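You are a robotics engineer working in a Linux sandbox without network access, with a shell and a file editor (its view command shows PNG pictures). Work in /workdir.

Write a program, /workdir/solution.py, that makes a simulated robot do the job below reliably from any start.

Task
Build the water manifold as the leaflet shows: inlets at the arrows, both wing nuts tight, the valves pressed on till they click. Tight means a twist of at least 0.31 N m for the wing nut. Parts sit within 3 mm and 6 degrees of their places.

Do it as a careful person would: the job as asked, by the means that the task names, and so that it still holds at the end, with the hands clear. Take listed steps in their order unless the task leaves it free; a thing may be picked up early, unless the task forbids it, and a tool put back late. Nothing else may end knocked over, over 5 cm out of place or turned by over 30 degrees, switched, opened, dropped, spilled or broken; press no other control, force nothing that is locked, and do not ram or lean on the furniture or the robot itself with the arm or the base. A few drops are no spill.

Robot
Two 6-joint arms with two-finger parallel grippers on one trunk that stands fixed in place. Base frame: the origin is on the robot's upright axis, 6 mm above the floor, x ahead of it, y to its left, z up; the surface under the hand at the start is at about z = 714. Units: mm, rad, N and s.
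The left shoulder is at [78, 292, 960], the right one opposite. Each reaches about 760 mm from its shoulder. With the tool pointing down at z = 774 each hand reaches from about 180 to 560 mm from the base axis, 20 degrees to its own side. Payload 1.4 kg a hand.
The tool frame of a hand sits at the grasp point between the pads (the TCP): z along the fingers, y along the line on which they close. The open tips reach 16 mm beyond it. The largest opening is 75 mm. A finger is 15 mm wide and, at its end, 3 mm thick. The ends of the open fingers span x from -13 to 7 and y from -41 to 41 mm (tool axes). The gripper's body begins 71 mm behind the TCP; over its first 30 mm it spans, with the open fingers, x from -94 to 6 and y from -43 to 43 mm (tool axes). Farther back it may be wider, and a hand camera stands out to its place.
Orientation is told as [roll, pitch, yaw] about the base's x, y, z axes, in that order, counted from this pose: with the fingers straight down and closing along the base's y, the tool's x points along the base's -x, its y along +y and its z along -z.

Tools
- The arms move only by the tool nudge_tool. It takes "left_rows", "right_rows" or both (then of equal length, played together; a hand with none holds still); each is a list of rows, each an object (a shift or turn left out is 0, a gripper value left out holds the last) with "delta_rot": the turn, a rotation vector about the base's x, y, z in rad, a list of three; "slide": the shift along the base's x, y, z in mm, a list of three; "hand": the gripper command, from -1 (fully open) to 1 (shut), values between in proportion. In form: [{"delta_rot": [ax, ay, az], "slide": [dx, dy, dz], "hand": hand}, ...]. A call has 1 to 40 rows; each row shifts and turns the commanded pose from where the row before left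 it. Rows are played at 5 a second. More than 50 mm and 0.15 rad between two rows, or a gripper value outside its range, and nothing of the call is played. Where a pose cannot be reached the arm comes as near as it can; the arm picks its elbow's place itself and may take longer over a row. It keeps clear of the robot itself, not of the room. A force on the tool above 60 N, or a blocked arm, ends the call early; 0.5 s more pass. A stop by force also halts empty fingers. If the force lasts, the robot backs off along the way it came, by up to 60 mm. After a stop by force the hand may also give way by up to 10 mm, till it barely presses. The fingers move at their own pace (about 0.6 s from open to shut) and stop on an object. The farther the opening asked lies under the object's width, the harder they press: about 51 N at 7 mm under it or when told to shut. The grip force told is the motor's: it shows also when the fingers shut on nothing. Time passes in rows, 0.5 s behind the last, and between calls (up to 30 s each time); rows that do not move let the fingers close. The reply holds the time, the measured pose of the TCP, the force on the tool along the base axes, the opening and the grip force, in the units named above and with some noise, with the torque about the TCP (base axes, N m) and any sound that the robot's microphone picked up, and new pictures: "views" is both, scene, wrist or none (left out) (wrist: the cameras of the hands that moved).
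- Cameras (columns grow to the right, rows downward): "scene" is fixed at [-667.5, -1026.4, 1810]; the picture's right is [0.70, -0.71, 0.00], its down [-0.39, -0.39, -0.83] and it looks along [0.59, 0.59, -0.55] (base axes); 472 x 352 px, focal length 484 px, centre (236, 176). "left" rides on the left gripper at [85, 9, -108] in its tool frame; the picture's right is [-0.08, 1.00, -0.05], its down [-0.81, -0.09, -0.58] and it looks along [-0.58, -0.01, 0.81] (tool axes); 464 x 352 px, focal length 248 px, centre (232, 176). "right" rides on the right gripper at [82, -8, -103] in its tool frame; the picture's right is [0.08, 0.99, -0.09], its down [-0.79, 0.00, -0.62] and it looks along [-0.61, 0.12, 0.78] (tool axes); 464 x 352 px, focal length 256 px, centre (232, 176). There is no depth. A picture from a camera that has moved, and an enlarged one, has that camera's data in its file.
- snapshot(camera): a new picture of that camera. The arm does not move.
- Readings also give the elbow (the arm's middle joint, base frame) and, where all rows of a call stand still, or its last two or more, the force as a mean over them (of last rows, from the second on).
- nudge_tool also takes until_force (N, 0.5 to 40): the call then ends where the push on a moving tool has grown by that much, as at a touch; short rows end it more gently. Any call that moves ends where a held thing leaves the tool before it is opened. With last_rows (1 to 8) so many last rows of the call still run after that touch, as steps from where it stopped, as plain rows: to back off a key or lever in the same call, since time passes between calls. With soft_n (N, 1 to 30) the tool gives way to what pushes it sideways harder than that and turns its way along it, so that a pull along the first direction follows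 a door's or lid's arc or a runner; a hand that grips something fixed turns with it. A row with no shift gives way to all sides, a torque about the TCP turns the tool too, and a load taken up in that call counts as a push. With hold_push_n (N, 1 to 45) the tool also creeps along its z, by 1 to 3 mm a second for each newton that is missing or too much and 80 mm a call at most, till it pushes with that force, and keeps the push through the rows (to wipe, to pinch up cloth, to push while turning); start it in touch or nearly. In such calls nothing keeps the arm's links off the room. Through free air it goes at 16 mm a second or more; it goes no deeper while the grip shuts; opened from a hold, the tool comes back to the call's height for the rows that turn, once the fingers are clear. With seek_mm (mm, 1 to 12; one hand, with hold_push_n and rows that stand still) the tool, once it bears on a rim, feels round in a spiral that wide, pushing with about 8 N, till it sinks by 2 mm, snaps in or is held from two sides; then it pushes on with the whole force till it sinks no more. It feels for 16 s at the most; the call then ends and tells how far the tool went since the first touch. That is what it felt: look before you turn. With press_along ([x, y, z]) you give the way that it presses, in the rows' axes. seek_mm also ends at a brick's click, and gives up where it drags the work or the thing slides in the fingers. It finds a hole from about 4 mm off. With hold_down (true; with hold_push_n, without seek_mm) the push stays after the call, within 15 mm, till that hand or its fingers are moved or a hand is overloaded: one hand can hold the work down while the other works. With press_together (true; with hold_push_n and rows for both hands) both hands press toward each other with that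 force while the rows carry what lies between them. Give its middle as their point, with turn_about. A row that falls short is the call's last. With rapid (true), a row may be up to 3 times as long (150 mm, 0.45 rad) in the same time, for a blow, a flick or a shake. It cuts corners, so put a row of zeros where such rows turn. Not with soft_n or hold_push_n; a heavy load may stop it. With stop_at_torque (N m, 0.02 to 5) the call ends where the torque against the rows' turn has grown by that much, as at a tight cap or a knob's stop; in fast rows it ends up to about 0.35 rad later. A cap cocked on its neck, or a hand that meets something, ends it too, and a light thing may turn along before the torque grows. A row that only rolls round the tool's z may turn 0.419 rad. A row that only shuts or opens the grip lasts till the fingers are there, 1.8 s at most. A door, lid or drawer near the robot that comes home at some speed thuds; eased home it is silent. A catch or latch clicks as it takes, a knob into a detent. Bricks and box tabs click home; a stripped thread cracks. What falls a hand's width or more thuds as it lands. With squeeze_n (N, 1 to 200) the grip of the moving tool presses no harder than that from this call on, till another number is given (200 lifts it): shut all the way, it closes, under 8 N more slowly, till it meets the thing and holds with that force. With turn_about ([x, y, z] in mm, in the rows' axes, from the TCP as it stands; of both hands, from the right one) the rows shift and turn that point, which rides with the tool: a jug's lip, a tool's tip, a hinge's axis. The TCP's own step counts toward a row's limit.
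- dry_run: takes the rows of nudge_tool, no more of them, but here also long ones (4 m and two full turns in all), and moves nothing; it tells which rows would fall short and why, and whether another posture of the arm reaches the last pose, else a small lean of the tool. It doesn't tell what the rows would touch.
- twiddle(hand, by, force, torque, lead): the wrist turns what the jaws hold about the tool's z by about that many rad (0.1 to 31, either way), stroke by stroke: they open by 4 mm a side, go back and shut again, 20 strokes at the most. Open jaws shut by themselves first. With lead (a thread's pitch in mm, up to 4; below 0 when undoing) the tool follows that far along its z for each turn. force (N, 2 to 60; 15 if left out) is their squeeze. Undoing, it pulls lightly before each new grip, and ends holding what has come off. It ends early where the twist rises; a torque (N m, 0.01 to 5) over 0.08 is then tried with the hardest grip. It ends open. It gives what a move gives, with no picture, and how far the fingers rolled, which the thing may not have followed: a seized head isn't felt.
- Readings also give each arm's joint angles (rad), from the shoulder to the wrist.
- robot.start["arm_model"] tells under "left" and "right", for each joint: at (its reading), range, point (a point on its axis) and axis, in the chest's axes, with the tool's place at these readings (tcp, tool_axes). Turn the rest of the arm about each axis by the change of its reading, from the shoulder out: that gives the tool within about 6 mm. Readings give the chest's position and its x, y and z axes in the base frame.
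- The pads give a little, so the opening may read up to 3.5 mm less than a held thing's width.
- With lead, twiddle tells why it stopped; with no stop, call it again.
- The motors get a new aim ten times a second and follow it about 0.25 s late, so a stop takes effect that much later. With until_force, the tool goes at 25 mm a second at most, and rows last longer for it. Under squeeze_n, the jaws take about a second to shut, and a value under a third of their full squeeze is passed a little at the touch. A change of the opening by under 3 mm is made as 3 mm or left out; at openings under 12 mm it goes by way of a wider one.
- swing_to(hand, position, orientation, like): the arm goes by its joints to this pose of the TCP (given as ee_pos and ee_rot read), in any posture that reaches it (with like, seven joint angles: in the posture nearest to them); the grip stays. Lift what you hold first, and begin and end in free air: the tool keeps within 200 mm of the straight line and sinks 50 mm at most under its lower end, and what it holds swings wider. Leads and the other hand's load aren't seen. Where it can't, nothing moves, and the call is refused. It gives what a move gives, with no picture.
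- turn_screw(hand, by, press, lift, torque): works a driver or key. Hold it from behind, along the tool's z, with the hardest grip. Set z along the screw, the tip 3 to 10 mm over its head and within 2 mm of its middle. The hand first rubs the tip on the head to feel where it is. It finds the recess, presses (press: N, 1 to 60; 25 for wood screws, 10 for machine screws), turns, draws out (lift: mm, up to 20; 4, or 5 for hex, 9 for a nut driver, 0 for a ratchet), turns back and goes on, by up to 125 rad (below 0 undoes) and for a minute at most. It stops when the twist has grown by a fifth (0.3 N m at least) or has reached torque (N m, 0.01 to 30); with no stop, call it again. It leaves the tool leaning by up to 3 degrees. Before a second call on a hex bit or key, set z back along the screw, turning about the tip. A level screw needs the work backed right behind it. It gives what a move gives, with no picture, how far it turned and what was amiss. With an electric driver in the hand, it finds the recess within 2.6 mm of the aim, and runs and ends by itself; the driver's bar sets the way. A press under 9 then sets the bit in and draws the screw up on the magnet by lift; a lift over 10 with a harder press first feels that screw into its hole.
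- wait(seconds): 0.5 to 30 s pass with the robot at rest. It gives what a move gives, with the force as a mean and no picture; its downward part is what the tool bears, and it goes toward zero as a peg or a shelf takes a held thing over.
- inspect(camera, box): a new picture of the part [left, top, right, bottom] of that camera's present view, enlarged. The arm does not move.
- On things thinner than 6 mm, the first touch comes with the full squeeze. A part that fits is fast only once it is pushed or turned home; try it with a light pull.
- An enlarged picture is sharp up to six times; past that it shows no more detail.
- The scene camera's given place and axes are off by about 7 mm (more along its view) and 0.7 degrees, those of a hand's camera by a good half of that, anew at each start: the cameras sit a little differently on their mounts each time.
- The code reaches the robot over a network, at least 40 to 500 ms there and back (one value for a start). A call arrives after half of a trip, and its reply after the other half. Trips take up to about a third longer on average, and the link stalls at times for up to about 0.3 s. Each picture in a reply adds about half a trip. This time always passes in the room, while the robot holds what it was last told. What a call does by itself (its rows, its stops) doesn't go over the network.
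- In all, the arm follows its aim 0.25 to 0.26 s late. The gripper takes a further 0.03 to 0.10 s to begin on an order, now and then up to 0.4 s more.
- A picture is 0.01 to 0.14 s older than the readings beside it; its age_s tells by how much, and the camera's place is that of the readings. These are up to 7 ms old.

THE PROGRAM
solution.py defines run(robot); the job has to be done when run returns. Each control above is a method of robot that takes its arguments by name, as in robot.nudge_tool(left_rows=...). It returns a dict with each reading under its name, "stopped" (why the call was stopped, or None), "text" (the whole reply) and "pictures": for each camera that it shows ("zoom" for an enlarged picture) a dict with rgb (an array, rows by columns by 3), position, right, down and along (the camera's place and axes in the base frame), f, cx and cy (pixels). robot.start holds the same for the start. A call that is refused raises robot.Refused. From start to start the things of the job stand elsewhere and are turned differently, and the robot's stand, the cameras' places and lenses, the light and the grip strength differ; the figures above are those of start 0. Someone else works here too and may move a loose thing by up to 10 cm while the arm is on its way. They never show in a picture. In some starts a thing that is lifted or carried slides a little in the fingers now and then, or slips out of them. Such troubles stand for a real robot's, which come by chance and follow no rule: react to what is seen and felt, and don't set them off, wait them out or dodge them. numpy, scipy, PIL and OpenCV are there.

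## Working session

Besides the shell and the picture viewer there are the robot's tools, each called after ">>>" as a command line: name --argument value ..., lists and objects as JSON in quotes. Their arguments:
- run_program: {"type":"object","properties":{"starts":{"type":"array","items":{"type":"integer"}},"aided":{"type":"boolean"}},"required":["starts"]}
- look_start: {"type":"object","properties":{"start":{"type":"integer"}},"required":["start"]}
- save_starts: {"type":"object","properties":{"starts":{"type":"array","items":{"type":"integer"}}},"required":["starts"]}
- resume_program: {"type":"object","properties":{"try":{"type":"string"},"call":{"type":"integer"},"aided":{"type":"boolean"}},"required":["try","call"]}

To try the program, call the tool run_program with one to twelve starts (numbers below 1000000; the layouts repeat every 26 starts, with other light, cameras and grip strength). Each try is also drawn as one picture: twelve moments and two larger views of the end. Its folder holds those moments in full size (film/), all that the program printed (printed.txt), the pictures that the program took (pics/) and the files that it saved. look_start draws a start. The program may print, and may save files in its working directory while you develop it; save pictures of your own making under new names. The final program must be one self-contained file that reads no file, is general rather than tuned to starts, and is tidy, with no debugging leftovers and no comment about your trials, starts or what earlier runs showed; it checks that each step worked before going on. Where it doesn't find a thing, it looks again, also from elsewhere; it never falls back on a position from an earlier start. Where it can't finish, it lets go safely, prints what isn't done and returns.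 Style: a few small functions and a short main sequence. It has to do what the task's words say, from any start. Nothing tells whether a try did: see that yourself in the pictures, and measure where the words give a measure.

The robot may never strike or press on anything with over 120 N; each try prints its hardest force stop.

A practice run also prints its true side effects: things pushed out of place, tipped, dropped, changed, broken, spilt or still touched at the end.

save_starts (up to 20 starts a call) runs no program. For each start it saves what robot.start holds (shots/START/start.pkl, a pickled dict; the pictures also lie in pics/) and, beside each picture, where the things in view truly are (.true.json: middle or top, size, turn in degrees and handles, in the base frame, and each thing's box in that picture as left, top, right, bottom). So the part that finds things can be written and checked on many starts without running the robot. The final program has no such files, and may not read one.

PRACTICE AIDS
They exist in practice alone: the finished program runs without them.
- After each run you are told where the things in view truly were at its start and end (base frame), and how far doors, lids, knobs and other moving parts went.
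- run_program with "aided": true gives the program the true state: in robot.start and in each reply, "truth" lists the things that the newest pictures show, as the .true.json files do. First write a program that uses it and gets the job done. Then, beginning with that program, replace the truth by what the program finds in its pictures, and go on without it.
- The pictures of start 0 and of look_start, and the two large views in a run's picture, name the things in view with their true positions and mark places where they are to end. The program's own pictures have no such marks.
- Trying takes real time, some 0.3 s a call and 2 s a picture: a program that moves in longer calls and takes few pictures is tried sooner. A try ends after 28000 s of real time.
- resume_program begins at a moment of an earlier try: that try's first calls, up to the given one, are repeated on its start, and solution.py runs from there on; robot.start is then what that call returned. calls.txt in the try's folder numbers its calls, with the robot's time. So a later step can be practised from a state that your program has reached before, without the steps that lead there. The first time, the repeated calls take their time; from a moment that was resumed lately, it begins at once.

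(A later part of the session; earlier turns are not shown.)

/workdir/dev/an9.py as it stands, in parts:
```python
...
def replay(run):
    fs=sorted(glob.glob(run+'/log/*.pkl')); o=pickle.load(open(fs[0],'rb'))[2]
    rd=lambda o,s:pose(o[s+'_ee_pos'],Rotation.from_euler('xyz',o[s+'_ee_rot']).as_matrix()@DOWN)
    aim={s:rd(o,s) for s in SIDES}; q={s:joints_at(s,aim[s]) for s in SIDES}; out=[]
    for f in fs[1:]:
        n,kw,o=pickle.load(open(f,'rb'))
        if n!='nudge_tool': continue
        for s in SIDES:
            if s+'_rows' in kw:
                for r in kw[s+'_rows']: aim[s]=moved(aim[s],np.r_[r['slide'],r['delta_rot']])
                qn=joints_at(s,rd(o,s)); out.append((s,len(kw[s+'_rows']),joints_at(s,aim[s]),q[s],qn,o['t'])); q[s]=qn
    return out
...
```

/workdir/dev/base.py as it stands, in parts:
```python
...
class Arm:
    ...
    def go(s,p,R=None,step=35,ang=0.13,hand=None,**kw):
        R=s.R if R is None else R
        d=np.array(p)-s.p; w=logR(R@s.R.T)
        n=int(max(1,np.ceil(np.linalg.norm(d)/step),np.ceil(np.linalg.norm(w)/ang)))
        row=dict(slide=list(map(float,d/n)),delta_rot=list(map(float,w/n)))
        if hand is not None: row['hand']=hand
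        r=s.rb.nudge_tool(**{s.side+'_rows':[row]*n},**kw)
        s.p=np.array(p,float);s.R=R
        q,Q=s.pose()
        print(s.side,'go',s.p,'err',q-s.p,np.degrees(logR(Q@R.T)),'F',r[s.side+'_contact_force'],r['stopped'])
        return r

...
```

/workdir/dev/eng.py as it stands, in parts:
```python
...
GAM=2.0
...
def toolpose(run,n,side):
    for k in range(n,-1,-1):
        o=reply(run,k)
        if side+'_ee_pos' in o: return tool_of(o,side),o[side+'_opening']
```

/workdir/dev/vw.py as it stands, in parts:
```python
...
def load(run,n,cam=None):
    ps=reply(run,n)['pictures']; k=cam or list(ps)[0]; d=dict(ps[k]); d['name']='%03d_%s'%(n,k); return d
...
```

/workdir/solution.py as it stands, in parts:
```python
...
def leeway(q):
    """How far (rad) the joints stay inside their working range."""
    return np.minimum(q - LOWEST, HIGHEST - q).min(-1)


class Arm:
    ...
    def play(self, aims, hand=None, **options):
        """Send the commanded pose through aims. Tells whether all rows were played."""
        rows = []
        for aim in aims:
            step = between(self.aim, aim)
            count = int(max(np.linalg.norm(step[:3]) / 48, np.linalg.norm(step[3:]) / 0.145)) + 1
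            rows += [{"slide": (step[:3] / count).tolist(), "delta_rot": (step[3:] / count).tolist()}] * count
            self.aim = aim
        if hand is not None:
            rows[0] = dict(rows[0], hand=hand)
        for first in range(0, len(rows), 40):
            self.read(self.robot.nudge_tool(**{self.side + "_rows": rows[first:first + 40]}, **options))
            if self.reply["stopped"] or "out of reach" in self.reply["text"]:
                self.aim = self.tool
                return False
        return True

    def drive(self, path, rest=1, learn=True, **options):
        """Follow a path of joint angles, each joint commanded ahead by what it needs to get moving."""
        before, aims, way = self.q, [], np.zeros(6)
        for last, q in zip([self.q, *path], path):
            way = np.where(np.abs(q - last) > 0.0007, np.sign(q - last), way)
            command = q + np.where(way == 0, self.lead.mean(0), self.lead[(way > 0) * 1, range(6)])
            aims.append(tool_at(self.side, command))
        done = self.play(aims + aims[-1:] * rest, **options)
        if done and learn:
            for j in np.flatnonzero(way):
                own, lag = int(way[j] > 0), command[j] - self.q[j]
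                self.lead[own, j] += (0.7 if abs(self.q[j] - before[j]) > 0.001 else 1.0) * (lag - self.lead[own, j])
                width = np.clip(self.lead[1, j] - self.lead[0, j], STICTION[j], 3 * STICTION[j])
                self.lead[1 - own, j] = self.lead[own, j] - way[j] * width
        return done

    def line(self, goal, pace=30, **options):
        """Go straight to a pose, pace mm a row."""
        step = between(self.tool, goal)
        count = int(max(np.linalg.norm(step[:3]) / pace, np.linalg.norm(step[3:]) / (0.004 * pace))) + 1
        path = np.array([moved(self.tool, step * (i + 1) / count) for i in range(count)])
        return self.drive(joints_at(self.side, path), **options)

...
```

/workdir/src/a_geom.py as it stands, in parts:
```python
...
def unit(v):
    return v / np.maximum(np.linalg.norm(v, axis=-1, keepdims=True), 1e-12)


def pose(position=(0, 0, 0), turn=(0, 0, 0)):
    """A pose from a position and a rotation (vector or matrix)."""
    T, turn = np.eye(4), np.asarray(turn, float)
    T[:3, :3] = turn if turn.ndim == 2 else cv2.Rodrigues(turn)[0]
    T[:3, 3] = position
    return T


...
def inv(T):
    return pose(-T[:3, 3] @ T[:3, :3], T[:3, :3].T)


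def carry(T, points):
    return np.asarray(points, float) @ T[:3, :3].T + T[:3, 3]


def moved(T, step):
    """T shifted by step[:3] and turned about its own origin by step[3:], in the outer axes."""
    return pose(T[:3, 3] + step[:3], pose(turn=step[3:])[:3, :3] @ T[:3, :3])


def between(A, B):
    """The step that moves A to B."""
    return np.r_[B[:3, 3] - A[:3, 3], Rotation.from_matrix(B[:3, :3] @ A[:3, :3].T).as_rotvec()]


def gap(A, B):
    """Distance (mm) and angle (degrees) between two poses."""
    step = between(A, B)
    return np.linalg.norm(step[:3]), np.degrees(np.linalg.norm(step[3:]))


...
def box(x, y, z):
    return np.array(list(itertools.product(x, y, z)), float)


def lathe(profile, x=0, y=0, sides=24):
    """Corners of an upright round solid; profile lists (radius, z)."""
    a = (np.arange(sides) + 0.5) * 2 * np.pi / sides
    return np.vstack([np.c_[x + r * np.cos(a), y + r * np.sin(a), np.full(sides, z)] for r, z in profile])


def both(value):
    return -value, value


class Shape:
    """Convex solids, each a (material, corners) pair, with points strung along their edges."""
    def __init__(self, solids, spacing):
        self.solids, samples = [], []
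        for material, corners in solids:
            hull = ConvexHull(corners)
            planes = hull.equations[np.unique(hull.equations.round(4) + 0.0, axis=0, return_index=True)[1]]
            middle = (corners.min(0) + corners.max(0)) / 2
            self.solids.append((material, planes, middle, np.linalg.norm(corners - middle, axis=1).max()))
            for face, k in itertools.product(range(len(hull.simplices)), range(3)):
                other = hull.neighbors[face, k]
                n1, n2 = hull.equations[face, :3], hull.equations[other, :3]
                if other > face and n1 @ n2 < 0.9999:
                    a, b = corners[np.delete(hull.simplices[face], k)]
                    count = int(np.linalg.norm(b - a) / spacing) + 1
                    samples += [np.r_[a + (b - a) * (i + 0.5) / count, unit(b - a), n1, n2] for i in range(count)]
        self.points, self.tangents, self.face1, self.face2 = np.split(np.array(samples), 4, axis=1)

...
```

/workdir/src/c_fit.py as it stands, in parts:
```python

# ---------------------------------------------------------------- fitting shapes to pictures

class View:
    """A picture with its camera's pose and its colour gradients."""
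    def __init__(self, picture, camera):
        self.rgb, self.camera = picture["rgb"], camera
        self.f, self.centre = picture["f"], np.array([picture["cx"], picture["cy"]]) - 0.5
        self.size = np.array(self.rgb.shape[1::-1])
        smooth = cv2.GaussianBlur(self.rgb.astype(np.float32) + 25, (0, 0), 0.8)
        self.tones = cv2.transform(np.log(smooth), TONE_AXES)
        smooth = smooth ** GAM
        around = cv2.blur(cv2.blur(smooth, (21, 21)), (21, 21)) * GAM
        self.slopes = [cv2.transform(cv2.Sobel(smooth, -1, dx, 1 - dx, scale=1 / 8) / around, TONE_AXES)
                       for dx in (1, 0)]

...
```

View /workdir/start0/pics/000_scene.png

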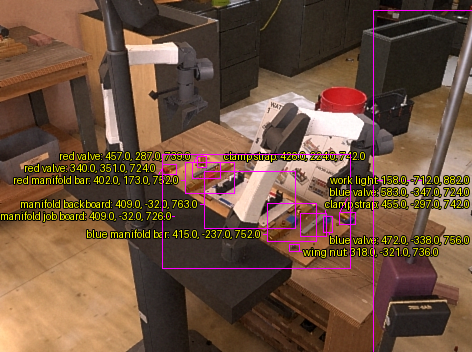

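```bash
cd /workdir && cat truth.py && python3 truth.py | head -80; ls runs; cat src/x_cal.py
```

```text
import json,glob,numpy as np,pickle
def things(s):
    out=[]
    for c in ('scene','left','right'):
        for t in json.load(open(f'shots/{s}/pics/000_{c}.true.json'))['things']:
            if not any(o['name']==t['name'] and o['centre']==t['centre'] for o in out): out.append(t)
    return out
if __name__=='__main__':
  for s in list(range(30))+[52,53]:
    T=things(s)
    d=pickle.load(open(f'shots/{s}/start.pkl','rb'))
    bars=[t for t in T if 'bar' in t['name']]
    bb=[t for t in T if t['name']=='manifold backboard']
    if bb: c=np.array(bb[0]['centre'][:2]); yaw=bb[0]['yaw']+90; z0=bb[0]['foot_top_z'][0]
    else: c=np.mean([b['centre'][:2] for b in bars],0); yaw=(bars[0]['yaw']+90)%180-90; z0=bars[0]['foot_top_z'][0]
    a=np.radians(yaw); R=np.array([[np.cos(a),np.sin(a)],[-np.sin(a),np.cos(a)]])
    print(s,'board',c,yaw,z0,'L',np.round(d['left_ee_pos']),'R',np.round(d['right_ee_pos']))
    o=[]
    for t in sorted(T,key=lambda t:t['name']):
        if 'board' in t['name'] : continue
        p=R@(np.array(t['centre'][:2])-c)
        o.append('%s(%.0f,%.0f,%.0f y%.0f t%.0f)'%(''.join(w[0] for w in t['name'].split()),*p,t['centre'][2]-z0,(t['yaw']-yaw+180)%360-180,t['tilt']))
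    print('    ',' '.join(o))
0 board [409. -32.] 2.0 729.0 L [ 272.  195. 1023.] R [ 375. -443.  950.]
     bmb(-1,-205,23 y-180 t0) bv(52,-308,27 y-82 t0) bv(163,-321,-5 y-18 t88) cs(26,255,13 y87 t0) cs(37,-266,13 y91 t0) rmb(0,205,23 y-180 t0) rv(-56,385,-5 y-91 t88) rv(59,317,10 y142 t88) wn(-111,297,7 y-117 t90) wn(-101,-286,7 y-39 t90) wl(-275,-671,153 y-44 t90)
1 board [500.5 -81.5] 3.0 727.0 L [289. 560. 948.] R [ 286. -433. 1001.]
     bmb(1,-205,23 y-180 t0) bv(36,-305,27 y-73 t0) bv(94,-304,27 y-102 t0) cs(44,275,13 y78 t0) cs(46,-262,13 y-98 t0) rmb(-1,205,23 y-180 t0) rv(22,358,9 y54 t87) rv(81,384,-2 y121 t88) wn(-57,405,-8 y90 t90) wn(-122,-275,7 y-33 t90) wl(-270,-672,154 y-44 t90)
2 board [ 402. -134.] -5.0 732.0 L [258. 469. 985.] R [ 266. -454.  995.]
     bmb(-0,-205,23 y-180 t0) bv(27,-338,27 y-93 t0) bv(84,-326,27 y-77 t0) cs(65,250,13 y-90 t0) cs(49,-267,10 y-68 t4) rmb(1,206,23 y-180 t0) rv(-15,406,-5 y98 t88) rv(63,379,2 y111 t108) wn(-83,378,-8 y-106 t90) wn(-87,-282,7 y12 t90)
3 board [533.  60.] 6.0 736.0 L [225. 604. 956.] R [ 307. -378.  954.]
     bmb(1,-205,24 y-180 t0) bv(39,-296,27 y-86 t0) bv(178,-346,-5 y154 t88) cs(25,261,13 y92 t0) cs(41,-259,13 y84 t0) rmb(-1,205,24 y-180 t0) rv(45,379,-5 y-91 t88) rv(94,383,2 y104 t106) wn(-84,324,7 y146 t90) wn(-36,-306,7 y-149 t90) wl(-271,-672,154 y-44 t90)
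4 board [429. -75.] 4.0 737.0 L [338. 209. 985.] R [318. -86. 958.]
     bmb(-0,-205,24 y-180 t0) bv(20,-334,27 y-103 t0) bv(94,-371,7 y-91 t66) cs(42,277,13 y88 t0) cs(50,-260,13 y-96 t0) ml(266,-103,118 y-87 t0) rmb(1,204,24 y-180 t0) rv(18,351,10 y-10 t86) rv(68,384,-5 y112 t88) wn(-55,377,-7 y-127 t90) wn(-88,-248,8 y-29 t90)
5 board [515.5 -98. ] -1.0 742.0 L [ 247.  481. 1022.] R [ 275. -444.  960.]
     bmb(-1,-205,23 y-180 t0) bv(39,-299,27 y-76 t0) bv(164,-305,-5 y-19 t88) cs(47,254,13 y82 t0) cs(44,-262,13 y-76 t0) rmb(1,205,23 y-180 t0) rv(-27,397,-5 y176 t88) rv(63,325,10 y179 t88) wn(-67,310,7 y9 t90) wn(-86,-259,7 y128 t90) wl(-275,-671,153 y-44 t90)
6 board [427.  18.] 5.0 729.0 L [ 314.  322. 1015.] R [ 305. -385.  947.]
     bmb(-1,-205,23 y-180 t0) bv(46,-305,27 y-68 t0) bv(76,-415,-5 y69 t88) cs(41,255,13 y-81 t0) cs(51,-250,13 y91 t0) rmb(1,205,23 y-180 t0) rv(11,307,10 y32 t88) rv(107,377,-5 y-83 t88) wn(-113,316,7 y-108 t90) wn(-56,-266,7 y138 t90) wl(-276,-669,154 y-44 t90)
7 board [546. -64.] 5.0 732.0 L [350. 184. 953.] R [ 284. -430.  950.]
     bmb(0,-206,24 y-180 t0) bv(9,-340,27 y-75 t0) bv(105,-383,-5 y-86 t88) cs(44,281,13 y124 t0) cs(50,-252,13 y91 t0) rmb(-0,205,24 y-180 t0) rv(-35,401,-5 y163 t88) rv(35,416,-5 y-74 t88) wn(-92,334,8 y-116 t90) wn(-85,-261,8 y-176 t90) wl(-273,-672,154 y-44 t90)
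8 board [445. -24.] -1.0 730.0 L [298. 555. 951.] R [ 258.  -75. 1014.]
     bmb(-2,205,24 y-180 t0) bv(29,-338,27 y-95 t0) bv(191,-315,-5 y161 t88) cs(23,268,13 y102 t0) cs(17,-265,12 y98 t5) rmb(1,-204,24 y-180 t0) rv(38,396,-5 y-34 t88) rv(143,392,-5 y26 t88) wn(-75,330,8 y-26 t90) wn(-83,-295,8 y15 t90)
9 board [519.  -12.5] 2.0 726.0 L [239. 490. 981.] R [ 284. -435.  993.]
     bmb(0,205,24 y-180 t0) bv(30,-322,27 y-90 t0) bv(138,-321,7 y34 t115) cs(23,267,13 y100 t0) cs(45,-262,13 y-90 t0) rmb(-0,-205,24 y-180 t0) rv(30,399,-5 y-52 t88) rv(90,381,-5 y-119 t88) wn(-83,348,8 y-93 t90) wn(-35,-337,10 y-149 t0) wl(-274,-671,154 y-44 t90)
10 board [505.5 -85.5] -3.0 730.0 L [306. 541. 951.] R [ 272. -444.  981.]
     bmb(0,-205,23 y-180 t0) bv(27,-338,27 y-101 t0) bv(99,-306,27 y-80 t0) cs(42,252,13 y98 t0) cs(24,-261,13 y92 t0) rmb(-0,205,23 y-180 t0) rv(32,302,11 y58 t89) rv(73,393,-5 y154 t88) wn(-63,341,7 y104 t90) wn(-75,-248,7 y167 t90) wl(-272,-672,154 y-44 t90)
11 board [410.  52.] 1.0 741.0 L [314. 415. 961.] R [268. -14. 962.]
     bmb(-1,-205,23 y-180 t0) bv(-22,-308,10 y-170 t88) bv(120,-337,9 y79 t90) cs(24,254,13 y85 t0) cs(44,-262,13 y89 t0) rmb(2,205,23 y-180 t0) rv(6,309,10 y-46 t88) rv(123,379,-2 y114 t88) wn(-37,373,-8 y-152 t90) wn(-91,-279,7 y-166 t90)
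12 board [426.  -1.] 3.0 740.0 L [310. 246. 987.] R [ 298. -398.  952.]
     bmb(-1,-205,23 y-180 t0) bv(18,-342,27 y-109 t0) bv(141,-312,7 y6 t67) cs(46,262,13 y90 t0) cs(47,-278,10 y103 t4) rmb(1,205,23 y-180 t0) rv(29,360,9 y62 t87) rv(149,305,-5 y4 t88) wn(-47,296,7 y93 t90) wn(-110,-287,7 y19 t90) wl(-275,-671,153 y-44 t90)
13 board [404.   8.] 3.0 732.0 L [331. 378. 952.] R [ 309. -372.  948.]
     bmb(1,-205,23 y-180 t0) bv(38,-307,27 y-84 t0) bv(141,-316,6 y35 t112) cs(35,273,13 y92 t0) cs(24,-260,11 y107 t5) rmb(-1,204,23 y-180 t0) rv(56,410,-5 y177 t88) rv(137,364,-1 y43 t89) wn(-69,383,-8 y152 t90) wn(-103,-264,7 y-153 t90) wl(-270,-674,153 y-44 t90)
14 board [413. -36.] -4.0 727.0 L [350. 183. 946.] R [325. -78. 946.]
     bmb(-1,205,23 y-180 t0) bv(23,-344,27 y-84 t0) bv(104,-304,12 y66 t89) cs(48,275,13 y92 t0) cs(41,-284,9 y99 t4) ml(265,-51,117 y-89 t0) rmb(0,-205,23 y-180 t0) rv(6,375,-1 y72 t89) rv(119,348,11 y-35 t89) wn(-92,375,-8 y-160 t90) wn(-87,-270,7 y47 t90)
15 board [490.5 -31. ] 2.0 734.0 L [262. 581. 955.] R [ 294. -406.  951.]
     bmb(0,-205,24 y-180 t0) bv(31,-322,27 y-90 t0) bv(109,-348,13 y-147 t88) cs(44,287,10 y83 t4) cs(49,-275,13 y87 t0) rmb(-0,205,24 y-180 t0) rv(60,385,-4 y-136 t89) rv(148,380,-5 y-103 t88) wn(-3,375,-7 y-9 t90) wn(-87,-297,8 y-163 t90) wl(-271,-672,154 y-44 t90)
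16 board [439.  28.] -5.0 731.0 L [362. 337. 950.] R [ 303. -385.  947.]
     bmb(-1,-205,23 y-180 t0) bv(-3,-303,10 y37 t88) bv(76,-313,27 y-100 t0) cs(53,252,13 y98 t0) cs(44,-262,13 y90 t0) rmb(1,205,23 y-180 t0) rv(10,342,10 y121 t88) rv(86,334,11 y-36 t89) wn(-115,293,7 y146 t90) wn(-103,-291,7 y58 t90) wl(-277,-670,153 y-44 t90)
17 board [535.  -53.5] -5.0 738.0 L [259. 471. 956.] R [ 270. -458. 1000.]
     bmb(-8,205,23 y178 t0) bv(9,-328,27 y-106 t0) bv(108,-322,27 y-90 t0) cs(49,257,13 y85 t0) cs(55,-254,13 y-93 t0) rmb(8,-205,23 y-180 t0) rv(-24,314,12 y-145 t89) rv(93,300,10 y15 t88) wn(-43,-275,7 y-75 t90) wl(-268,-669,153 y-44 t90)
18 board [456. -29.] 0.0 736.0 L [246. 485. 992.] R [ 306. -127.  956.]
     bmb(-1,205,24 y-180 t0) bv(7,-333,27 y-74 t0) bv(119,-366,7 y-60 t119) cs(43,262,13 y-90 t0) cs(43,-283,10 y-73 t4) rmb(1,-205,24 y-180 t0) rv(25,385,1 y15 t72) rv(102,390,-5 y75 t88) wn(-82,368,-4 y-43 t67) wn(-59,-275,8 y-46 t90)
19 board [460.5  71.5] 2.0 745.0 L [168. 533. 997.] R [ 314. -359.  989.]
     bmb(-1,-205,23 y-180 t0) bv(0,-317,27 y-99 t0) bv(115,-377,3 y-51 t111) cs(49,276,13 y98 t0) cs(44,-262,13 y-90 t0) rmb(1,205,23 y-180 t0) rv(-48,302,10 y-137 t88) rv(21,423,-5 y27 t88) wn(-65,392,-8 y-121 t90) wn(-110,-267,7 y143 t90) wl(-275,-670,153 y-44 t90)
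20 board [ 395. -108.] -3.0 731.0 L [307. 126. 996.] R [ 304. -131.  952.]
     bmb(2,-205,24 y-180 t0) bv(12,-340,27 y-87 t0) bv(167,-336,-5 y-27 t88) cs(46,252,13 y-83 t0) cs(45,-286,10 y-77 t4) ml(258,3,118 y-88 t0) rmb(-1,204,24 y-180 t0) rv(22,344,10 y-88 t88) rv(84,336,11 y6 t88) wn(-108,317,7 y-29 t90) wn(-105,-243,7 y-179 t90)
21 board [ 464. -115.] 1.0 733.0 L [270. 449. 983.] R [ 310. -119.  998.]
     bmb(-0,205,23 y0 t0) bv(27,-293,27 y-101 t0) bv(117,-364,8 y-63 t123) cs(49,254,13 y-98 t0) cs(46,-262,13 y-90 t0) rmb(1,-205,23 y0 t0) rv(30,390,-5 y87 t88) rv(104,384,-3 y117 t89) wn(-74,392,-8 y179 t90) wn(-71,-295,7 y-152 t90)
22 board [401.   9.] 4.0 742.0 L [331. 267. 962.] R [ 285. -420.  959.]
     bmb(0,205,24 y-180 t0) bv(29,-322,27 y-90 t0) bv(109,-374,-1 y-80 t89) cs(23,256,11 y86 t5) cs(21,-276,11 y81 t5) ml(252,-1,118 y-90 t0) rmb(-1,-204,24 y0 t0) rv(72,356,10 y29 t86) rv(118,414,-5 y114 t88) wn(-98,314,7 y80 t90) wn(-93,-264,7 y44 t90) wl(-276,-670,154 y-44 t90)
23 board [ 446. -106.] -1.0 745.0 L [248. 481. 962.] R [ 311. -112.  985.]
     bmb(-0,-205,23 y-180 t0) bv(32,-305,27 y-73 t0) bv(99,-323,27 y-77 t0) cs(46,262,13 y-90 t0) cs(39,-253,13 y88 t0) ml(277,-8,118 y-89 t0) rmb(-33,205,23 y178 t0) rv(29,347,27 y-86 t0) rv(60,396,-5 y-4 t88) wn(-19,382,-8 y-60 t90) wn(-63,-260,7 y78 t90)
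24 board [445.  55.] -1.0 734.0 L [280. 279. 953.] R [ 310. -369.  951.]
     bmb(-0,-205,24 y-180 t0) bv(49,-306,10 y-171 t88) bv(96,-342,12 y96 t89) cs(45,262,13 y-90 t0) cs(45,-262,13 y101 t0) rmb(0,205,24 y-180 t0) rv(13,373,-1 y89 t88) rv(127,406,-5 y167 t88) wn(-85,329,8 y-121 t90) wn(-53,-296,8 y22 t90) wl(-275,-671,154 y-44 t90)
25 board [460.  37.] 2.0 744.0 L [341. 371. 963.] R [ 308. -376.  961.]
     bmb(1,-204,23 y-180 t0) bv(19,-311,27 y-81 t0) bv(78,-315,27 y-109 t0) cs(41,276,10 y-111 t4) cs(45,-256,13 y82 t0) rmb(-2,205,23 y-180 t0) rv(-20,395,-5 y-169 t88) rv(60,384,-5 y105 t88) wn(-76,276,7 y-177 t90) wn(-95,-285,7 y-36 t90) wl(-271,-672,154 y-44 t90) wlb(-364,-775,300 y-44 t90)
26 board [409. -32.] 2.0 729.0 L [304. 254. 981.] R [ 376. -444.  951.]
     bmb(-1,-205,23 y-180 t0) bv(52,-308,27 y-82 t0) bv(220,-329,-5 y4 t88) cs(26,255,13 y87 t0) cs(37,-266,13 y91 t0) rmb(0,205,23 y-180 t0) rv(-63,388,-5 y-94 t88) rv(59,317,10 y141 t88) wn(-111,297,7 y-117 t90) wn(-101,-286,7 y-39 t90) wl(-275,-671,153 y-44 t90)
27 board [500.5 -81.5] 3.0 727.0 L [ 320.  233. 1014.] R [ 282. -430.  997.]
     bmb(1,-205,23 y-180 t0) bv(36,-305,27 y-73 t0) bv(94,-304,27 y-102 t0) cs(44,275,13 y78 t0) cs(46,-262,13 y-98 t0) rmb(-1,205,23 y-180 t0) rv(22,358,9 y54 t87) rv(80,384,-2 y122 t88) wn(-57,405,-8 y90 t90) wn(-122,-275,7 y-33 t90) wl(-270,-672,154 y-44 t90)
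28 board [ 402. -134.] -5.0 732.0 L [353. 174. 952.] R [ 306. -129.  972.]
     bmb(-0,-205,23 y-180 t0) bv(27,-338,27 y-93 t0) bv(84,-326,27 y-77 t0) cs(65,250,13 y-90 t0) cs(49,-266,10 y-68 t4) ml(260,21,117 y-90 t0) rmb(1,206,23 y-180 t0) rv(-19,407,-5 y102 t88) rv(65,379,2 y109 t108) wn(-83,378,-8 y-106 t90) wn(-87,-282,7 y12 t90)
29 board [533.  60.] 6.0 736.0 L [282. 320. 999.] R [ 307. -376.  975.]
     bmb(1,-205,24 y-180 t0) bv(39,-296,27 y-86 t0) bv(176,-340,-5 y157 t88) cs(25,261,13 y92 t0) cs(41,-259,13 y84 t0) rmb(-1,205,24 y-180 t0) rv(45,379,-5 y-91 t88) rv(92,381,3 y92 t108) wn(-84,324,7 y146 t90) wn(-36,-306,7 y-149 t90) wl(-271,-672,154 y-44 t90)
52 board [409. -32.] 2.0 729.0 L [325. 223. 948.] R [267. -39. 949.]
     bmb(-1,-205,23 y-180 t0) bv(52,-308,27 y-82 t0) bv(218,-329,-5 y6 t88) cs(26,255,13 y87 t0) cs(37,-266,13 y91 t0) ml(264,-31,117 y-91 t0) rmb(0,205,23 y-180 t0) rv(-62,386,-5 y-90 t88) rv(59,317,10 y141 t88) wn(-111,297,7 y-117 t90) wn(-101,-286,7 y-39 t90)
53 board [500.5 -81.5] 3.0 727.0 L [238. 491. 995.] R [ 355. -484.  950.]
     bmb(1,-205,23 y-180 t0) bv(36,-305,27 y-73 t0) bv(94,-304,27 y-102 t0) cs(44,275,13 y78 t0) cs(46,-262,13 y-98 t0) rmb(-1,205,23 y-180 t0) rv(21,358,9 y53 t87) rv(71,392,1 y127 t89) wn(-57,405,-8 y90 t90) wn(-122,-275,7 y-33 t90) wl(-270,-672,154 y-44 t90)
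002_start1
004_start3
005_start0
006_start0
007_start0
008_start0
008_start14
008_start3
008_start8
009_start3
009_start8
010_start0
011_start3
012_start0
013_start0
013_start3

import sys; sys.path.insert(0,'/workdir/dev')
from base import Log
import pickle
np.set_printoptions(precision=2,suppress=True,linewidth=170)
def run(robot):
    rb=Log(robot); arms={s:Arm(rb,s) for s in SIDES}
    T={t['name']:t for t in robot.start['truth']}
    c=np.mean([T[k]['centre'] for k in('red manifold bar','blue manifold bar')],0)-[0,0,23]
    rng=np.random.default_rng(int(c.sum())); rec=[]
    home=lambda s:pose((250,380*SIDES[s],1000),DOWN)
    for s,A in arms.items(): A.swing(home(s))
    for s,A in arms.items():
        cam=inv(A.tool)@np.eye(4); n=0
        while n<14:
            G=pose(c+rng.uniform((-220,-250,130),(0,250,260)),spin(Z,rng.uniform(-130,130))[:3,:3]@spin(Y,rng.uniform(-35,40))[:3,:3]@spin(X,rng.uniform(-20,20))[:3,:3]@DOWN)
            q=joints_at(s,G)
            eye=carry(G,(83,0,-105)); look=G[:3,:3]@unit(np.array([-.35,0,.93]))
            if leeway(q)<0.02 or unit(c-eye)@look<0.93 or G[0,3]<230: continue
            path=[tool_at(s,A.q+(q-A.q)*t) for t in np.linspace(0,1,15)]
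            pts=np.vstack([carry(P,[(0,0,16),(-94,40,-71),(-94,-40,-71),(110,0,-100)]) for P in path])
            if pts[:,2].min()<c[2]+100 or pts[:,0].max()>c[0]+130: continue
            n+=1; A.swing(G); e=[between(A.tool,G)]
            for k in range(5):
                A.drive([q]); e.append(between(A.tool,G))
            print(s,'pos',np.linalg.norm(np.array(e)[:,:3],axis=1),'ang',57*np.linalg.norm(np.array(e)[:,3:],axis=1),'lead',(A.lead*1e3).round().tolist())
            A.play([A.aim],views='wrist'); rec.append((s,rb.n-1))
        A.swing(home(s))
    pickle.dump((c,rec),open('rec.pkl','wb'))
```

```bash
cd /workdir && mkdir -p old && cp -r src old/src1 && cp dev/eng.py old/eng1.py && cat > src/b_kit.py <<'EOF'
# ---------------------------------------------------------------- the kit
# The job's frame has its origin under the middle of the backboard, x towards the HOT label, y towards the arrows.

WOOD, WHITE, BLACK, STEEL, RED, BLUE, BRASS, COPPER, VAGUE, FINGER, GREY, BORE = range(12)
TONE_AXES = np.array([(1 / 3, 1 / 3, 1 / 3), (1.5, -1.5, 0), (-0.75, -0.75, 1.5)])    # light, red, blue
TONES = np.array([(0, 0, 0), (0.6, -0.3, 0.6), (-0.8, -0.3, 0.6), (0, -0.3, 0.6), (-0.4, 1.2, 0.1), (-0.3, -0.9, 1.5),
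                  (-0.1, 0, -0.6), (0, 0.4, -0.2), (0, 0, 0), (-0.6, -0.3, 0.6), (0.1, -0.3, 0.6), (-0.9, -0.3, 0.6)])
TABLE, BAR_SEAT, STRAP_SEAT, NUT_SEAT, VALVE_SEAT, STUD_TOP = -15.0, 22.8, 48.8, 58.8, 54.8, 69.8
BAR_X, BRACKET_Y, STUB_Y = {RED: 42.0, BLUE: -42.0}, 95.2, 45.0


def along_x(corners):
    return corners[:, [2, 0, 1]]


def beam(x, half_width, z, chamfer):
    low, high = z
    return np.vstack([box(x, both(half_width), (low + chamfer, high - chamfer)), box(x, both(half_width - chamfer), z)])


def backboard():
    solids = [(WOOD, box(both(130), both(360), (-0.1, 0))), (VAGUE, box(both(89.6), both(149.4), (0, 15))),
              (WHITE, box(both(89.8), both(149.6), (15, 16)))]
    for s, colour in ((-1, BLUE), (1, RED)):
        x, y = BAR_X[colour], s * BRACKET_Y
        span = (y - 12, y + 12)
        solids += [(colour, box((s * 70, s * 86.1), both(75.2), (15, 16.05))),
                   (colour, np.vstack([box((x,), (127,), (15, 16.05)), box((x - 11.2, x + 11.2), (147.2,), (15, 16.05))])),
                   (BLACK, box(both(68), span, (16, 26.8))),
                   (BLACK, np.vstack([box(both(30.5), span, (16, 45)), box(both(27.5), (y - 9, y + 9), (48,))])),
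                   (GREY, lathe([(3.05, 47), (3.05, STUD_TOP - 0.6), (2.45, STUD_TOP)], 0, y, 16))]
        for u in both(1):
            solids += [(GREY, lathe([(4.1, 15), (4.1, 16.3)], u * 78.1, s * 138.1, 8)),
                       (BLACK, box((u * 53.9, u * 68), span, (16, 47.6)))]
            solids += [(BLACK, box((u * 57.1, u * 68), (y + k * 8.55, y + k * 12), (46.6, 56.6))) for k in both(1)]
    return Shape(solids, 4)


def bar(colour):
    solids = [(colour, beam(both(18.1), 15.05, (-0.05, 30.05), 1.8)),
              (BRASS, along_x(lathe([(10.5, -112.2), (10.5, -118.5)], 0, 15, 6))),
              (colour, along_x(lathe([(13, 112.2), (13, 118)], 0, 15))),
              (BRASS, along_x(lathe([(10.5, 118), (10.5, 135)], 0, 15)))]
    for s in both(1):
        body = np.vstack([beam((s * 18.1, s * 80.2), 15, (0, 30), 1.8), box((s * 82,), both(13.2), (1.8, 28.2))])
        solids += [(BRASS, body), (BRASS, beam((s * 82, s * 112.2), 11, (4, 26), 1.4)),
                   (BRASS, lathe([(12, 30), (12, 32)], s * STUB_Y)),
                   (COPPER, lathe([(6.1, 32), (6.1, 45.4), (4.5, 47)], s * STUB_Y)),
                   (BORE, lathe([(3.7, 46), (3.7, 47.05)], s * STUB_Y))]
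    return Shape(solids, 2.5)


def strap():
    return Shape([(STEEL, box(both(68), both(7.95), (0, 10))), (WOOD, lathe([(3.75, 9), (3.75, 10.05)]))], 2)


def wing_nut():
    wing = [(6, 9), (10.65, 18.8), (16, 19), (18, 12), (14.9, 5), (6, 1)]
    return Shape([(STEEL, lathe([(7.4, 0), (7.4, 8.8)])), (BORE, lathe([(3.5, -0.05), (3.5, 8.85)]))]
                 + [(STEEL, np.array([(s * r, y, z) for r, z in wing for y in both(1.5)])) for s in both(1)], 1)


def valve(colour):
    handle = np.vstack([beam((17.3, 20.8), 4.3, (17.4, 42.7), 1), box((16.3, 21.8), both(3.3), (18.4, 41.7))])
    return Shape([(BRASS, lathe([(10.35, 0), (10.8, 0.45), (10.8, 40)])), (BORE, lathe([(6.2, -0.05), (6.2, 1)])),
                  (colour, lathe([(11.9, 40), (11.9, 53), (10.9, 54)])), (BORE, lathe([(6.4, 53), (6.4, 54.05)])),
                  (BRASS, along_x(lathe([(3.75, 5), (3.75, 16.3)], 0, 28, 12))), (colour, handle)], 1.5)


def gripper(opening, material=VAGUE, margin=1.5):
    """The fingers and the body behind them in the tool's frame, grown by a margin."""
    solids = [(VAGUE, box((-96, 10), both(75), (-43, -100)))]
    for s in both(1):
        tip, middle, root = (box((x - margin, 5.6 + margin), (s * (opening / 2 + 0.3 - margin), s * (opening / 2 + y + margin)), (z,))
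                             for x, y, z in ((-5.6, 2.7, 16 + margin), (-27, 7.8, -12), (-60, 22, -45)))
        solids += [(material, np.vstack([tip, middle])), (material, np.vstack([middle, root]))]
    return Shape(solids, 2 if material == FINGER else 50)


BOARD = backboard(), np.eye(4)


EOF
python3 - <<'EOF'
import re
p='/workdir/src/c_fit.py'; s=open(p).read()
s=s.replace("smooth = smooth ** GAM","smooth = smooth ** 2").replace("(21, 21)) * GAM","(21, 21)) * 2")
open(p,'w').write(s)
p='/workdir/src/a_geom.py'; s=open(p).read()
s=s.replace("""        self.solids, samples = [], []
""","""        self.solids, self.corners, samples = [], [corners for _, corners in solids], []
""")
open(p,'w').write(s)
EOF
cat > src/d_arm.py <<'EOF'


# ---------------------------------------------------------------- the arms

DOWN = np.diag([-1.0, 1, -1])
SIDES = {"left": 1, "right": -1}
WRIST = np.array([-44.0, 0, -166])
UPPER_ARM, FOREARM, CRANK, WRIST_LINK = 264.0, 252.2, 0.2405, 74.5
LOWEST = np.array([-2.0, -1.2, 0.50, -1.46, -1.40, -1.98])
HIGHEST = np.array([2.0, 1.9, 2.90, 1.48, 1.40, 1.98])
STICTION, BACKLASH = np.array([0.008, 0.022, 0.016, 0.016, 0.014, 0.016]), 0.003


def joints_at(T):
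    """The six joint angles that put the TCP at T (one pose or a stack of them, seen from the shoulder)."""
    x, z = T[..., :3, 0], T[..., :3, 2]
    wrist = T[..., :3, 3] + T[..., :3, :3] @ WRIST
    ahead = unit(wrist * [1, 1, 0])
    across = np.cross(Z, ahead)
    link = np.arctan2(np.vecdot(z, ahead), z[..., 2]) % (2 * np.pi)
    out, up = np.vecdot(wrist, ahead) - 20 - WRIST_LINK * np.sin(link), wrist[..., 2] - WRIST_LINK * np.cos(link)
    bend = np.arccos(np.clip((out ** 2 + up ** 2 - UPPER_ARM ** 2 - FOREARM ** 2) / (2 * UPPER_ARM * FOREARM), -1, 1))
    shoulder = np.arctan2(out, up) - np.arctan2(FOREARM * np.sin(bend), UPPER_ARM + FOREARM * np.cos(bend))
    pivot = unit(np.cross(across, z))
    return np.stack([np.arctan2(ahead[..., 1], ahead[..., 0]), shoulder, bend + CRANK, link - shoulder - bend - CRANK,
                     np.arcsin(np.clip(np.vecdot(z, across), -1, 1)),
                     np.arctan2(np.vecdot(x, np.cross(z, pivot)), np.vecdot(x, pivot))], -1)


def tool_at(q):
    """The pose of the TCP at the joint angles q, seen from the shoulder."""
    ahead, across = np.array([[np.cos(q[0]), np.sin(q[0]), 0], [-np.sin(q[0]), np.cos(q[0]), 0]])
    upper, fore, link = (np.sin(a) * ahead + np.cos(a) * Z for a in (q[1], q[1] + q[2] - CRANK, q[1:4].sum()))
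    z, pivot = np.cos(q[4]) * link + np.sin(q[4]) * across, np.cross(across, link)
    x = np.cos(q[5]) * pivot + np.sin(q[5]) * np.cross(z, pivot)
    axes = np.c_[x, np.cross(z, x), z]
    return pose(20 * ahead + UPPER_ARM * upper + FOREARM * fore + WRIST_LINK * link - axes @ WRIST, axes)


def sag(q):
    """What the arm's weight bends into its joints, unseen by the motors."""
    lean = np.cos(q[4]) * np.sin(q[1:4].sum())
    return np.array([0, 0.011 * np.sin(q[1]) + 0.009 * lean, 0.017 * np.sin(q[1] + q[2] - CRANK) - 0.016 * lean,
                     0.026 * lean, 0, 0])


class Arm:
    """One arm with its camera. Its poses are in the job's frame, corrected by every sight of the backboard."""

    def __init__(self, robot, side):
        self.robot, self.side, self.origin = robot, side, np.array([60, 300 * SIDES[side], 960])
        self.shoulder, self.errors, self.slack, self.motors = pose(self.origin), np.zeros(15), 0, None
        self.doubt = np.diag(np.repeat([40, 40, 15, 0.006, 0.006, 0.1, 0.04, 0.04, 0.006], [1] * 6 + [3] * 3) ** 2)
        self.lead = np.array([-STICTION, STICTION])
        self.read(robot.start)
        self.aim = self.reading
        picture = robot.start["pictures"][side]
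        axes = Rotation.from_matrix(np.c_[picture["right"], picture["down"], picture["along"]]).as_matrix()
        self.mount = inv(self.reading) @ pose(picture["position"] - self.origin, axes)

    def read(self, reply):
        self.reply, self.opening = reply, reply[self.side + "_opening"]
        self.force = np.array(reply[self.side + "_contact_force"])
        turn = Rotation.from_euler("xyz", reply[self.side + "_ee_rot"]).as_matrix()
        self.reading = pose(reply[self.side + "_ee_pos"] - self.origin, turn @ DOWN)
        motors = joints_at(self.reading)
        step = motors - (motors if self.motors is None else self.motors)
        self.motors, self.slack = motors, np.clip(self.slack - step[0], -BACKLASH, BACKLASH)
        self.doubt[6:12, 6:12] += np.diag(4e-6 * np.abs(step) + 1e-7)

    def joints_with(self, errors):
        return self.motors + errors[6:12] + sag(self.motors) + np.r_[self.slack, np.zeros(5)]

    def camera_with(self, errors):
        tool = moved(self.shoulder, errors[:6]) @ tool_at(self.joints_with(errors))
        return tool @ pose(turn=errors[12:]) @ self.mount

    base = property(lambda self: moved(self.shoulder, self.errors[:6]))
    q = property(lambda self: self.joints_with(self.errors))
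    tool = property(lambda self: self.base @ tool_at(self.q))
    camera = property(lambda self: self.camera_with(self.errors))

    def joints(self, T):
        return joints_at(inv(self.base) @ T)

    def leeway(self, q):
        """How far (rad) the joints stay inside their working range."""
        q = q - self.errors[6:12]
        return np.minimum(q - LOWEST, HIGHEST - q).min(-1)

    def sensitivity(self):
        """How each of the arm's errors moves the job's frame under the camera."""
        back = inv(self.camera)
        return np.array([between(np.eye(4), self.camera_with(self.errors + step) @ back) for step in 1e-5 * np.eye(15)]).T / 1e-5

    def learn(self, seen, information):
        """Kalman update from the pose at which the backboard was seen, instead of at the origin."""
        J = self.sensitivity()
        gain = self.doubt @ J.T @ np.linalg.inv(J @ self.doubt @ J.T + np.linalg.inv(information))
        self.errors = self.errors + gain @ between(np.eye(4), inv(seen))
        self.doubt = self.doubt - gain @ J @ self.doubt

    def play(self, aims, hand=None, **options):
        """Send the commanded pose through aims. Tells whether all rows were played."""
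        rows = []
        for aim in aims:
            step = between(self.aim, aim)
            count = int(max(np.linalg.norm(step[:3]) / 48, np.linalg.norm(step[3:]) / 0.145)) + 1
            rows += [{"slide": (step[:3] / count).tolist(), "delta_rot": (step[3:] / count).tolist()}] * count
            self.aim = aim
        if hand is not None:
            rows[0] = dict(rows[0], hand=hand)
        for first in range(0, len(rows), 40):
            self.read(self.robot.nudge_tool(**{self.side + "_rows": rows[first:first + 40]}, **options))
            if self.reply["stopped"] or "out of reach" in self.reply["text"]:
                self.aim = self.reading
                return False
        return True

    def drive(self, path, learn=True, **options):
        """Follow a path of joint angles, each joint commanded ahead by what it needs to get moving."""
        before, aims, way = self.q, [], np.zeros(6)
        for last, q in zip([before, *path], path):
            way = np.where(np.abs(q - last) > 0.0007, np.sign(q - last), way)
            command = q + np.where(way == 0, self.lead.mean(0), self.lead[(way > 0) * 1, range(6)])
            aims.append(tool_at(command - self.errors[6:12] - sag(q)))
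        done = self.play(aims + aims[-1:], **options)
        if done and learn:
            lag, stuck = command - self.q, np.abs(self.q - before) < 0.001
            for j in np.flatnonzero(way):
                own = int(way[j] > 0)
                self.lead[own, j] += (1 if stuck[j] else 0.7) * (lag[j] - self.lead[own, j])
                width = np.clip(self.lead[1, j] - self.lead[0, j], STICTION[j], 3 * STICTION[j])
                self.lead[1 - own, j] = self.lead[own, j] - way[j] * width
        return done

    def line(self, goal, pace=30, **options):
        """Go straight to a pose, pace mm a row."""
        start = self.tool
        step = between(start, goal)
        count = int(max(np.linalg.norm(step[:3]) / pace, np.linalg.norm(step[3:]) / (0.004 * pace))) + 1
        return self.drive(self.joints(np.array([moved(start, step * (i + 1) / count) for i in range(count)])), **options)

    def arc(self, goal, lift=0.0):
        """A path to the joint angles goal, on which the shoulder rises by lift (rad)."""
        step = goal - self.q
        count = int(max(np.abs(step / [0.07, 0.07, 0.09, 0.12, 0.12, 0.12]).max(), 1) + lift / 0.025) + 1
        share = np.arange(1, count + 1)[:, None] / count
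        return self.q + step * (3 - 2 * share) * share ** 2 - lift * np.sin(np.pi * share) * np.eye(6)[1]

    def settle(self, goal, within=0.6, tries=5):
        """Correct the rest error until the TCP is within so many mm (and degrees) of the goal."""
        for _ in range(tries):
            if max(gap(self.tool, goal)) < within:
                break
            self.drive([self.joints(goal)])

    def set_jaws(self, opening, **options):
        self.play([self.aim], hand=float(np.clip(1 - opening / 37.5, -1, 1)), **options)

    def picture(self, point=None, span=None):
        """The camera's view; with a point, the part of it that shows span mm around that point, enlarged."""
        if point is None:
            return View(self.robot.snapshot(camera=self.side)["pictures"][self.side], self.camera)
        whole, (x, y, depth) = self.robot.start["pictures"][self.side], carry(inv(self.camera), point)
        size = np.array(whole["rgb"].shape[1::-1])
        part = size * np.clip(span * whole["f"] / max(depth, 1) / size[1], 1 / 6, 1)
        corner = np.array([whole["cx"], whole["cy"]]) + np.array([x, y]) * whole["f"] / max(depth, 1) - part / 2
        corner = np.clip(corner, 0, size - part)
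        reply = self.robot.inspect(camera=self.side, box=[*map(float, corner), *map(float, corner + part)])
        return View(reply["pictures"]["zoom"], self.camera)
EOF
python3 - <<'EOF'
import pickle
r=pickle.load(open('/workdir/shots/0/start.pkl','rb'))
print({k:type(v) for k,v in r.items()}); print({k:(type(v),getattr(v,'shape',v)) for k,v in r['pictures']['left'].items()})
print(r['arm_model']['left'])
EOF
```

```text
{'stopped': <class 'NoneType'>, 'text': <class 'str'>, 't': <class 'float'>, 'left_ee_pos': <class 'list'>, 'left_ee_rot': <class 'list'>, 'left_contact_force': <class 'list'>, 'left_ft_torque': <class 'list'>, 'left_opening': <class 'float'>, 'left_gripper_force': <class 'float'>, 'left_joint angles': <class 'list'>, 'left_elbow': <class 'list'>, 'right_ee_pos': <class 'list'>, 'right_ee_rot': <class 'list'>, 'right_contact_force': <class 'list'>, 'right_ft_torque': <class 'list'>, 'right_opening': <class 'float'>, 'right_gripper_force': <class 'float'>, 'right_joint angles': <class 'list'>, 'right_elbow': <class 'list'>, 'chest position': <class 'list'>, 'chest axes': <class 'list'>, 'pictures': <class 'dict'>, 'arm_model': <class 'dict'>}
{'position': (<class 'numpy.ndarray'>, (3,)), 'right': (<class 'numpy.ndarray'>, (3,)), 'down': (<class 'numpy.ndarray'>, (3,)), 'along': (<class 'numpy.ndarray'>, (3,)), 'f': (<class 'float'>, 248.1), 'cx': (<class 'float'>, 232.0), 'cy': (<class 'float'>, 176.0), 'age_s': (<class 'float'>, 0.103), 'rgb': (<class 'numpy.ndarray'>, (352, 464, 3))}
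{'at': [0.38903, 0.02967, 0.0, 1.62281, 1.48946, 1.5701, 0.38048], 'range': [[-2.58309, 3.01942], [-1.53589, 2.05949], [0.0, 0.0], [0.03491, 3.05433], [-1.53589, 1.53589], [0.03491, 3.10669], [-2.05949, 2.05949]], 'point': [[60.0, 300.0, -40.9], [78.5, 292.4, 0.0], [78.5, 292.4, 0.0], [85.7, 289.4, 263.9], [316.2, 194.9, 303.7], [352.8, 180.0, 229.7], [316.2, 195.0, 194.4]], 'axis': [[0.0, 0.0, -1.0], [0.3793, 0.9253, 0.0], [0.0, 0.0, 0.0], [0.3793, 0.9253, 0.0], [0.3793, 0.9253, 0.0], [0.9253, -0.3793, -0.0002], [0.0005, 0.0006, 1.0]], 'slides': [False, False, False, False, False, False, False], 'tcp': [272.1, 195.3, 63.4], 'tool_axes': [[-1.0, 0.0085, 0.0005], [0.0085, 1.0, -0.0006], [-0.0005, -0.0006, -1.0]]}
```

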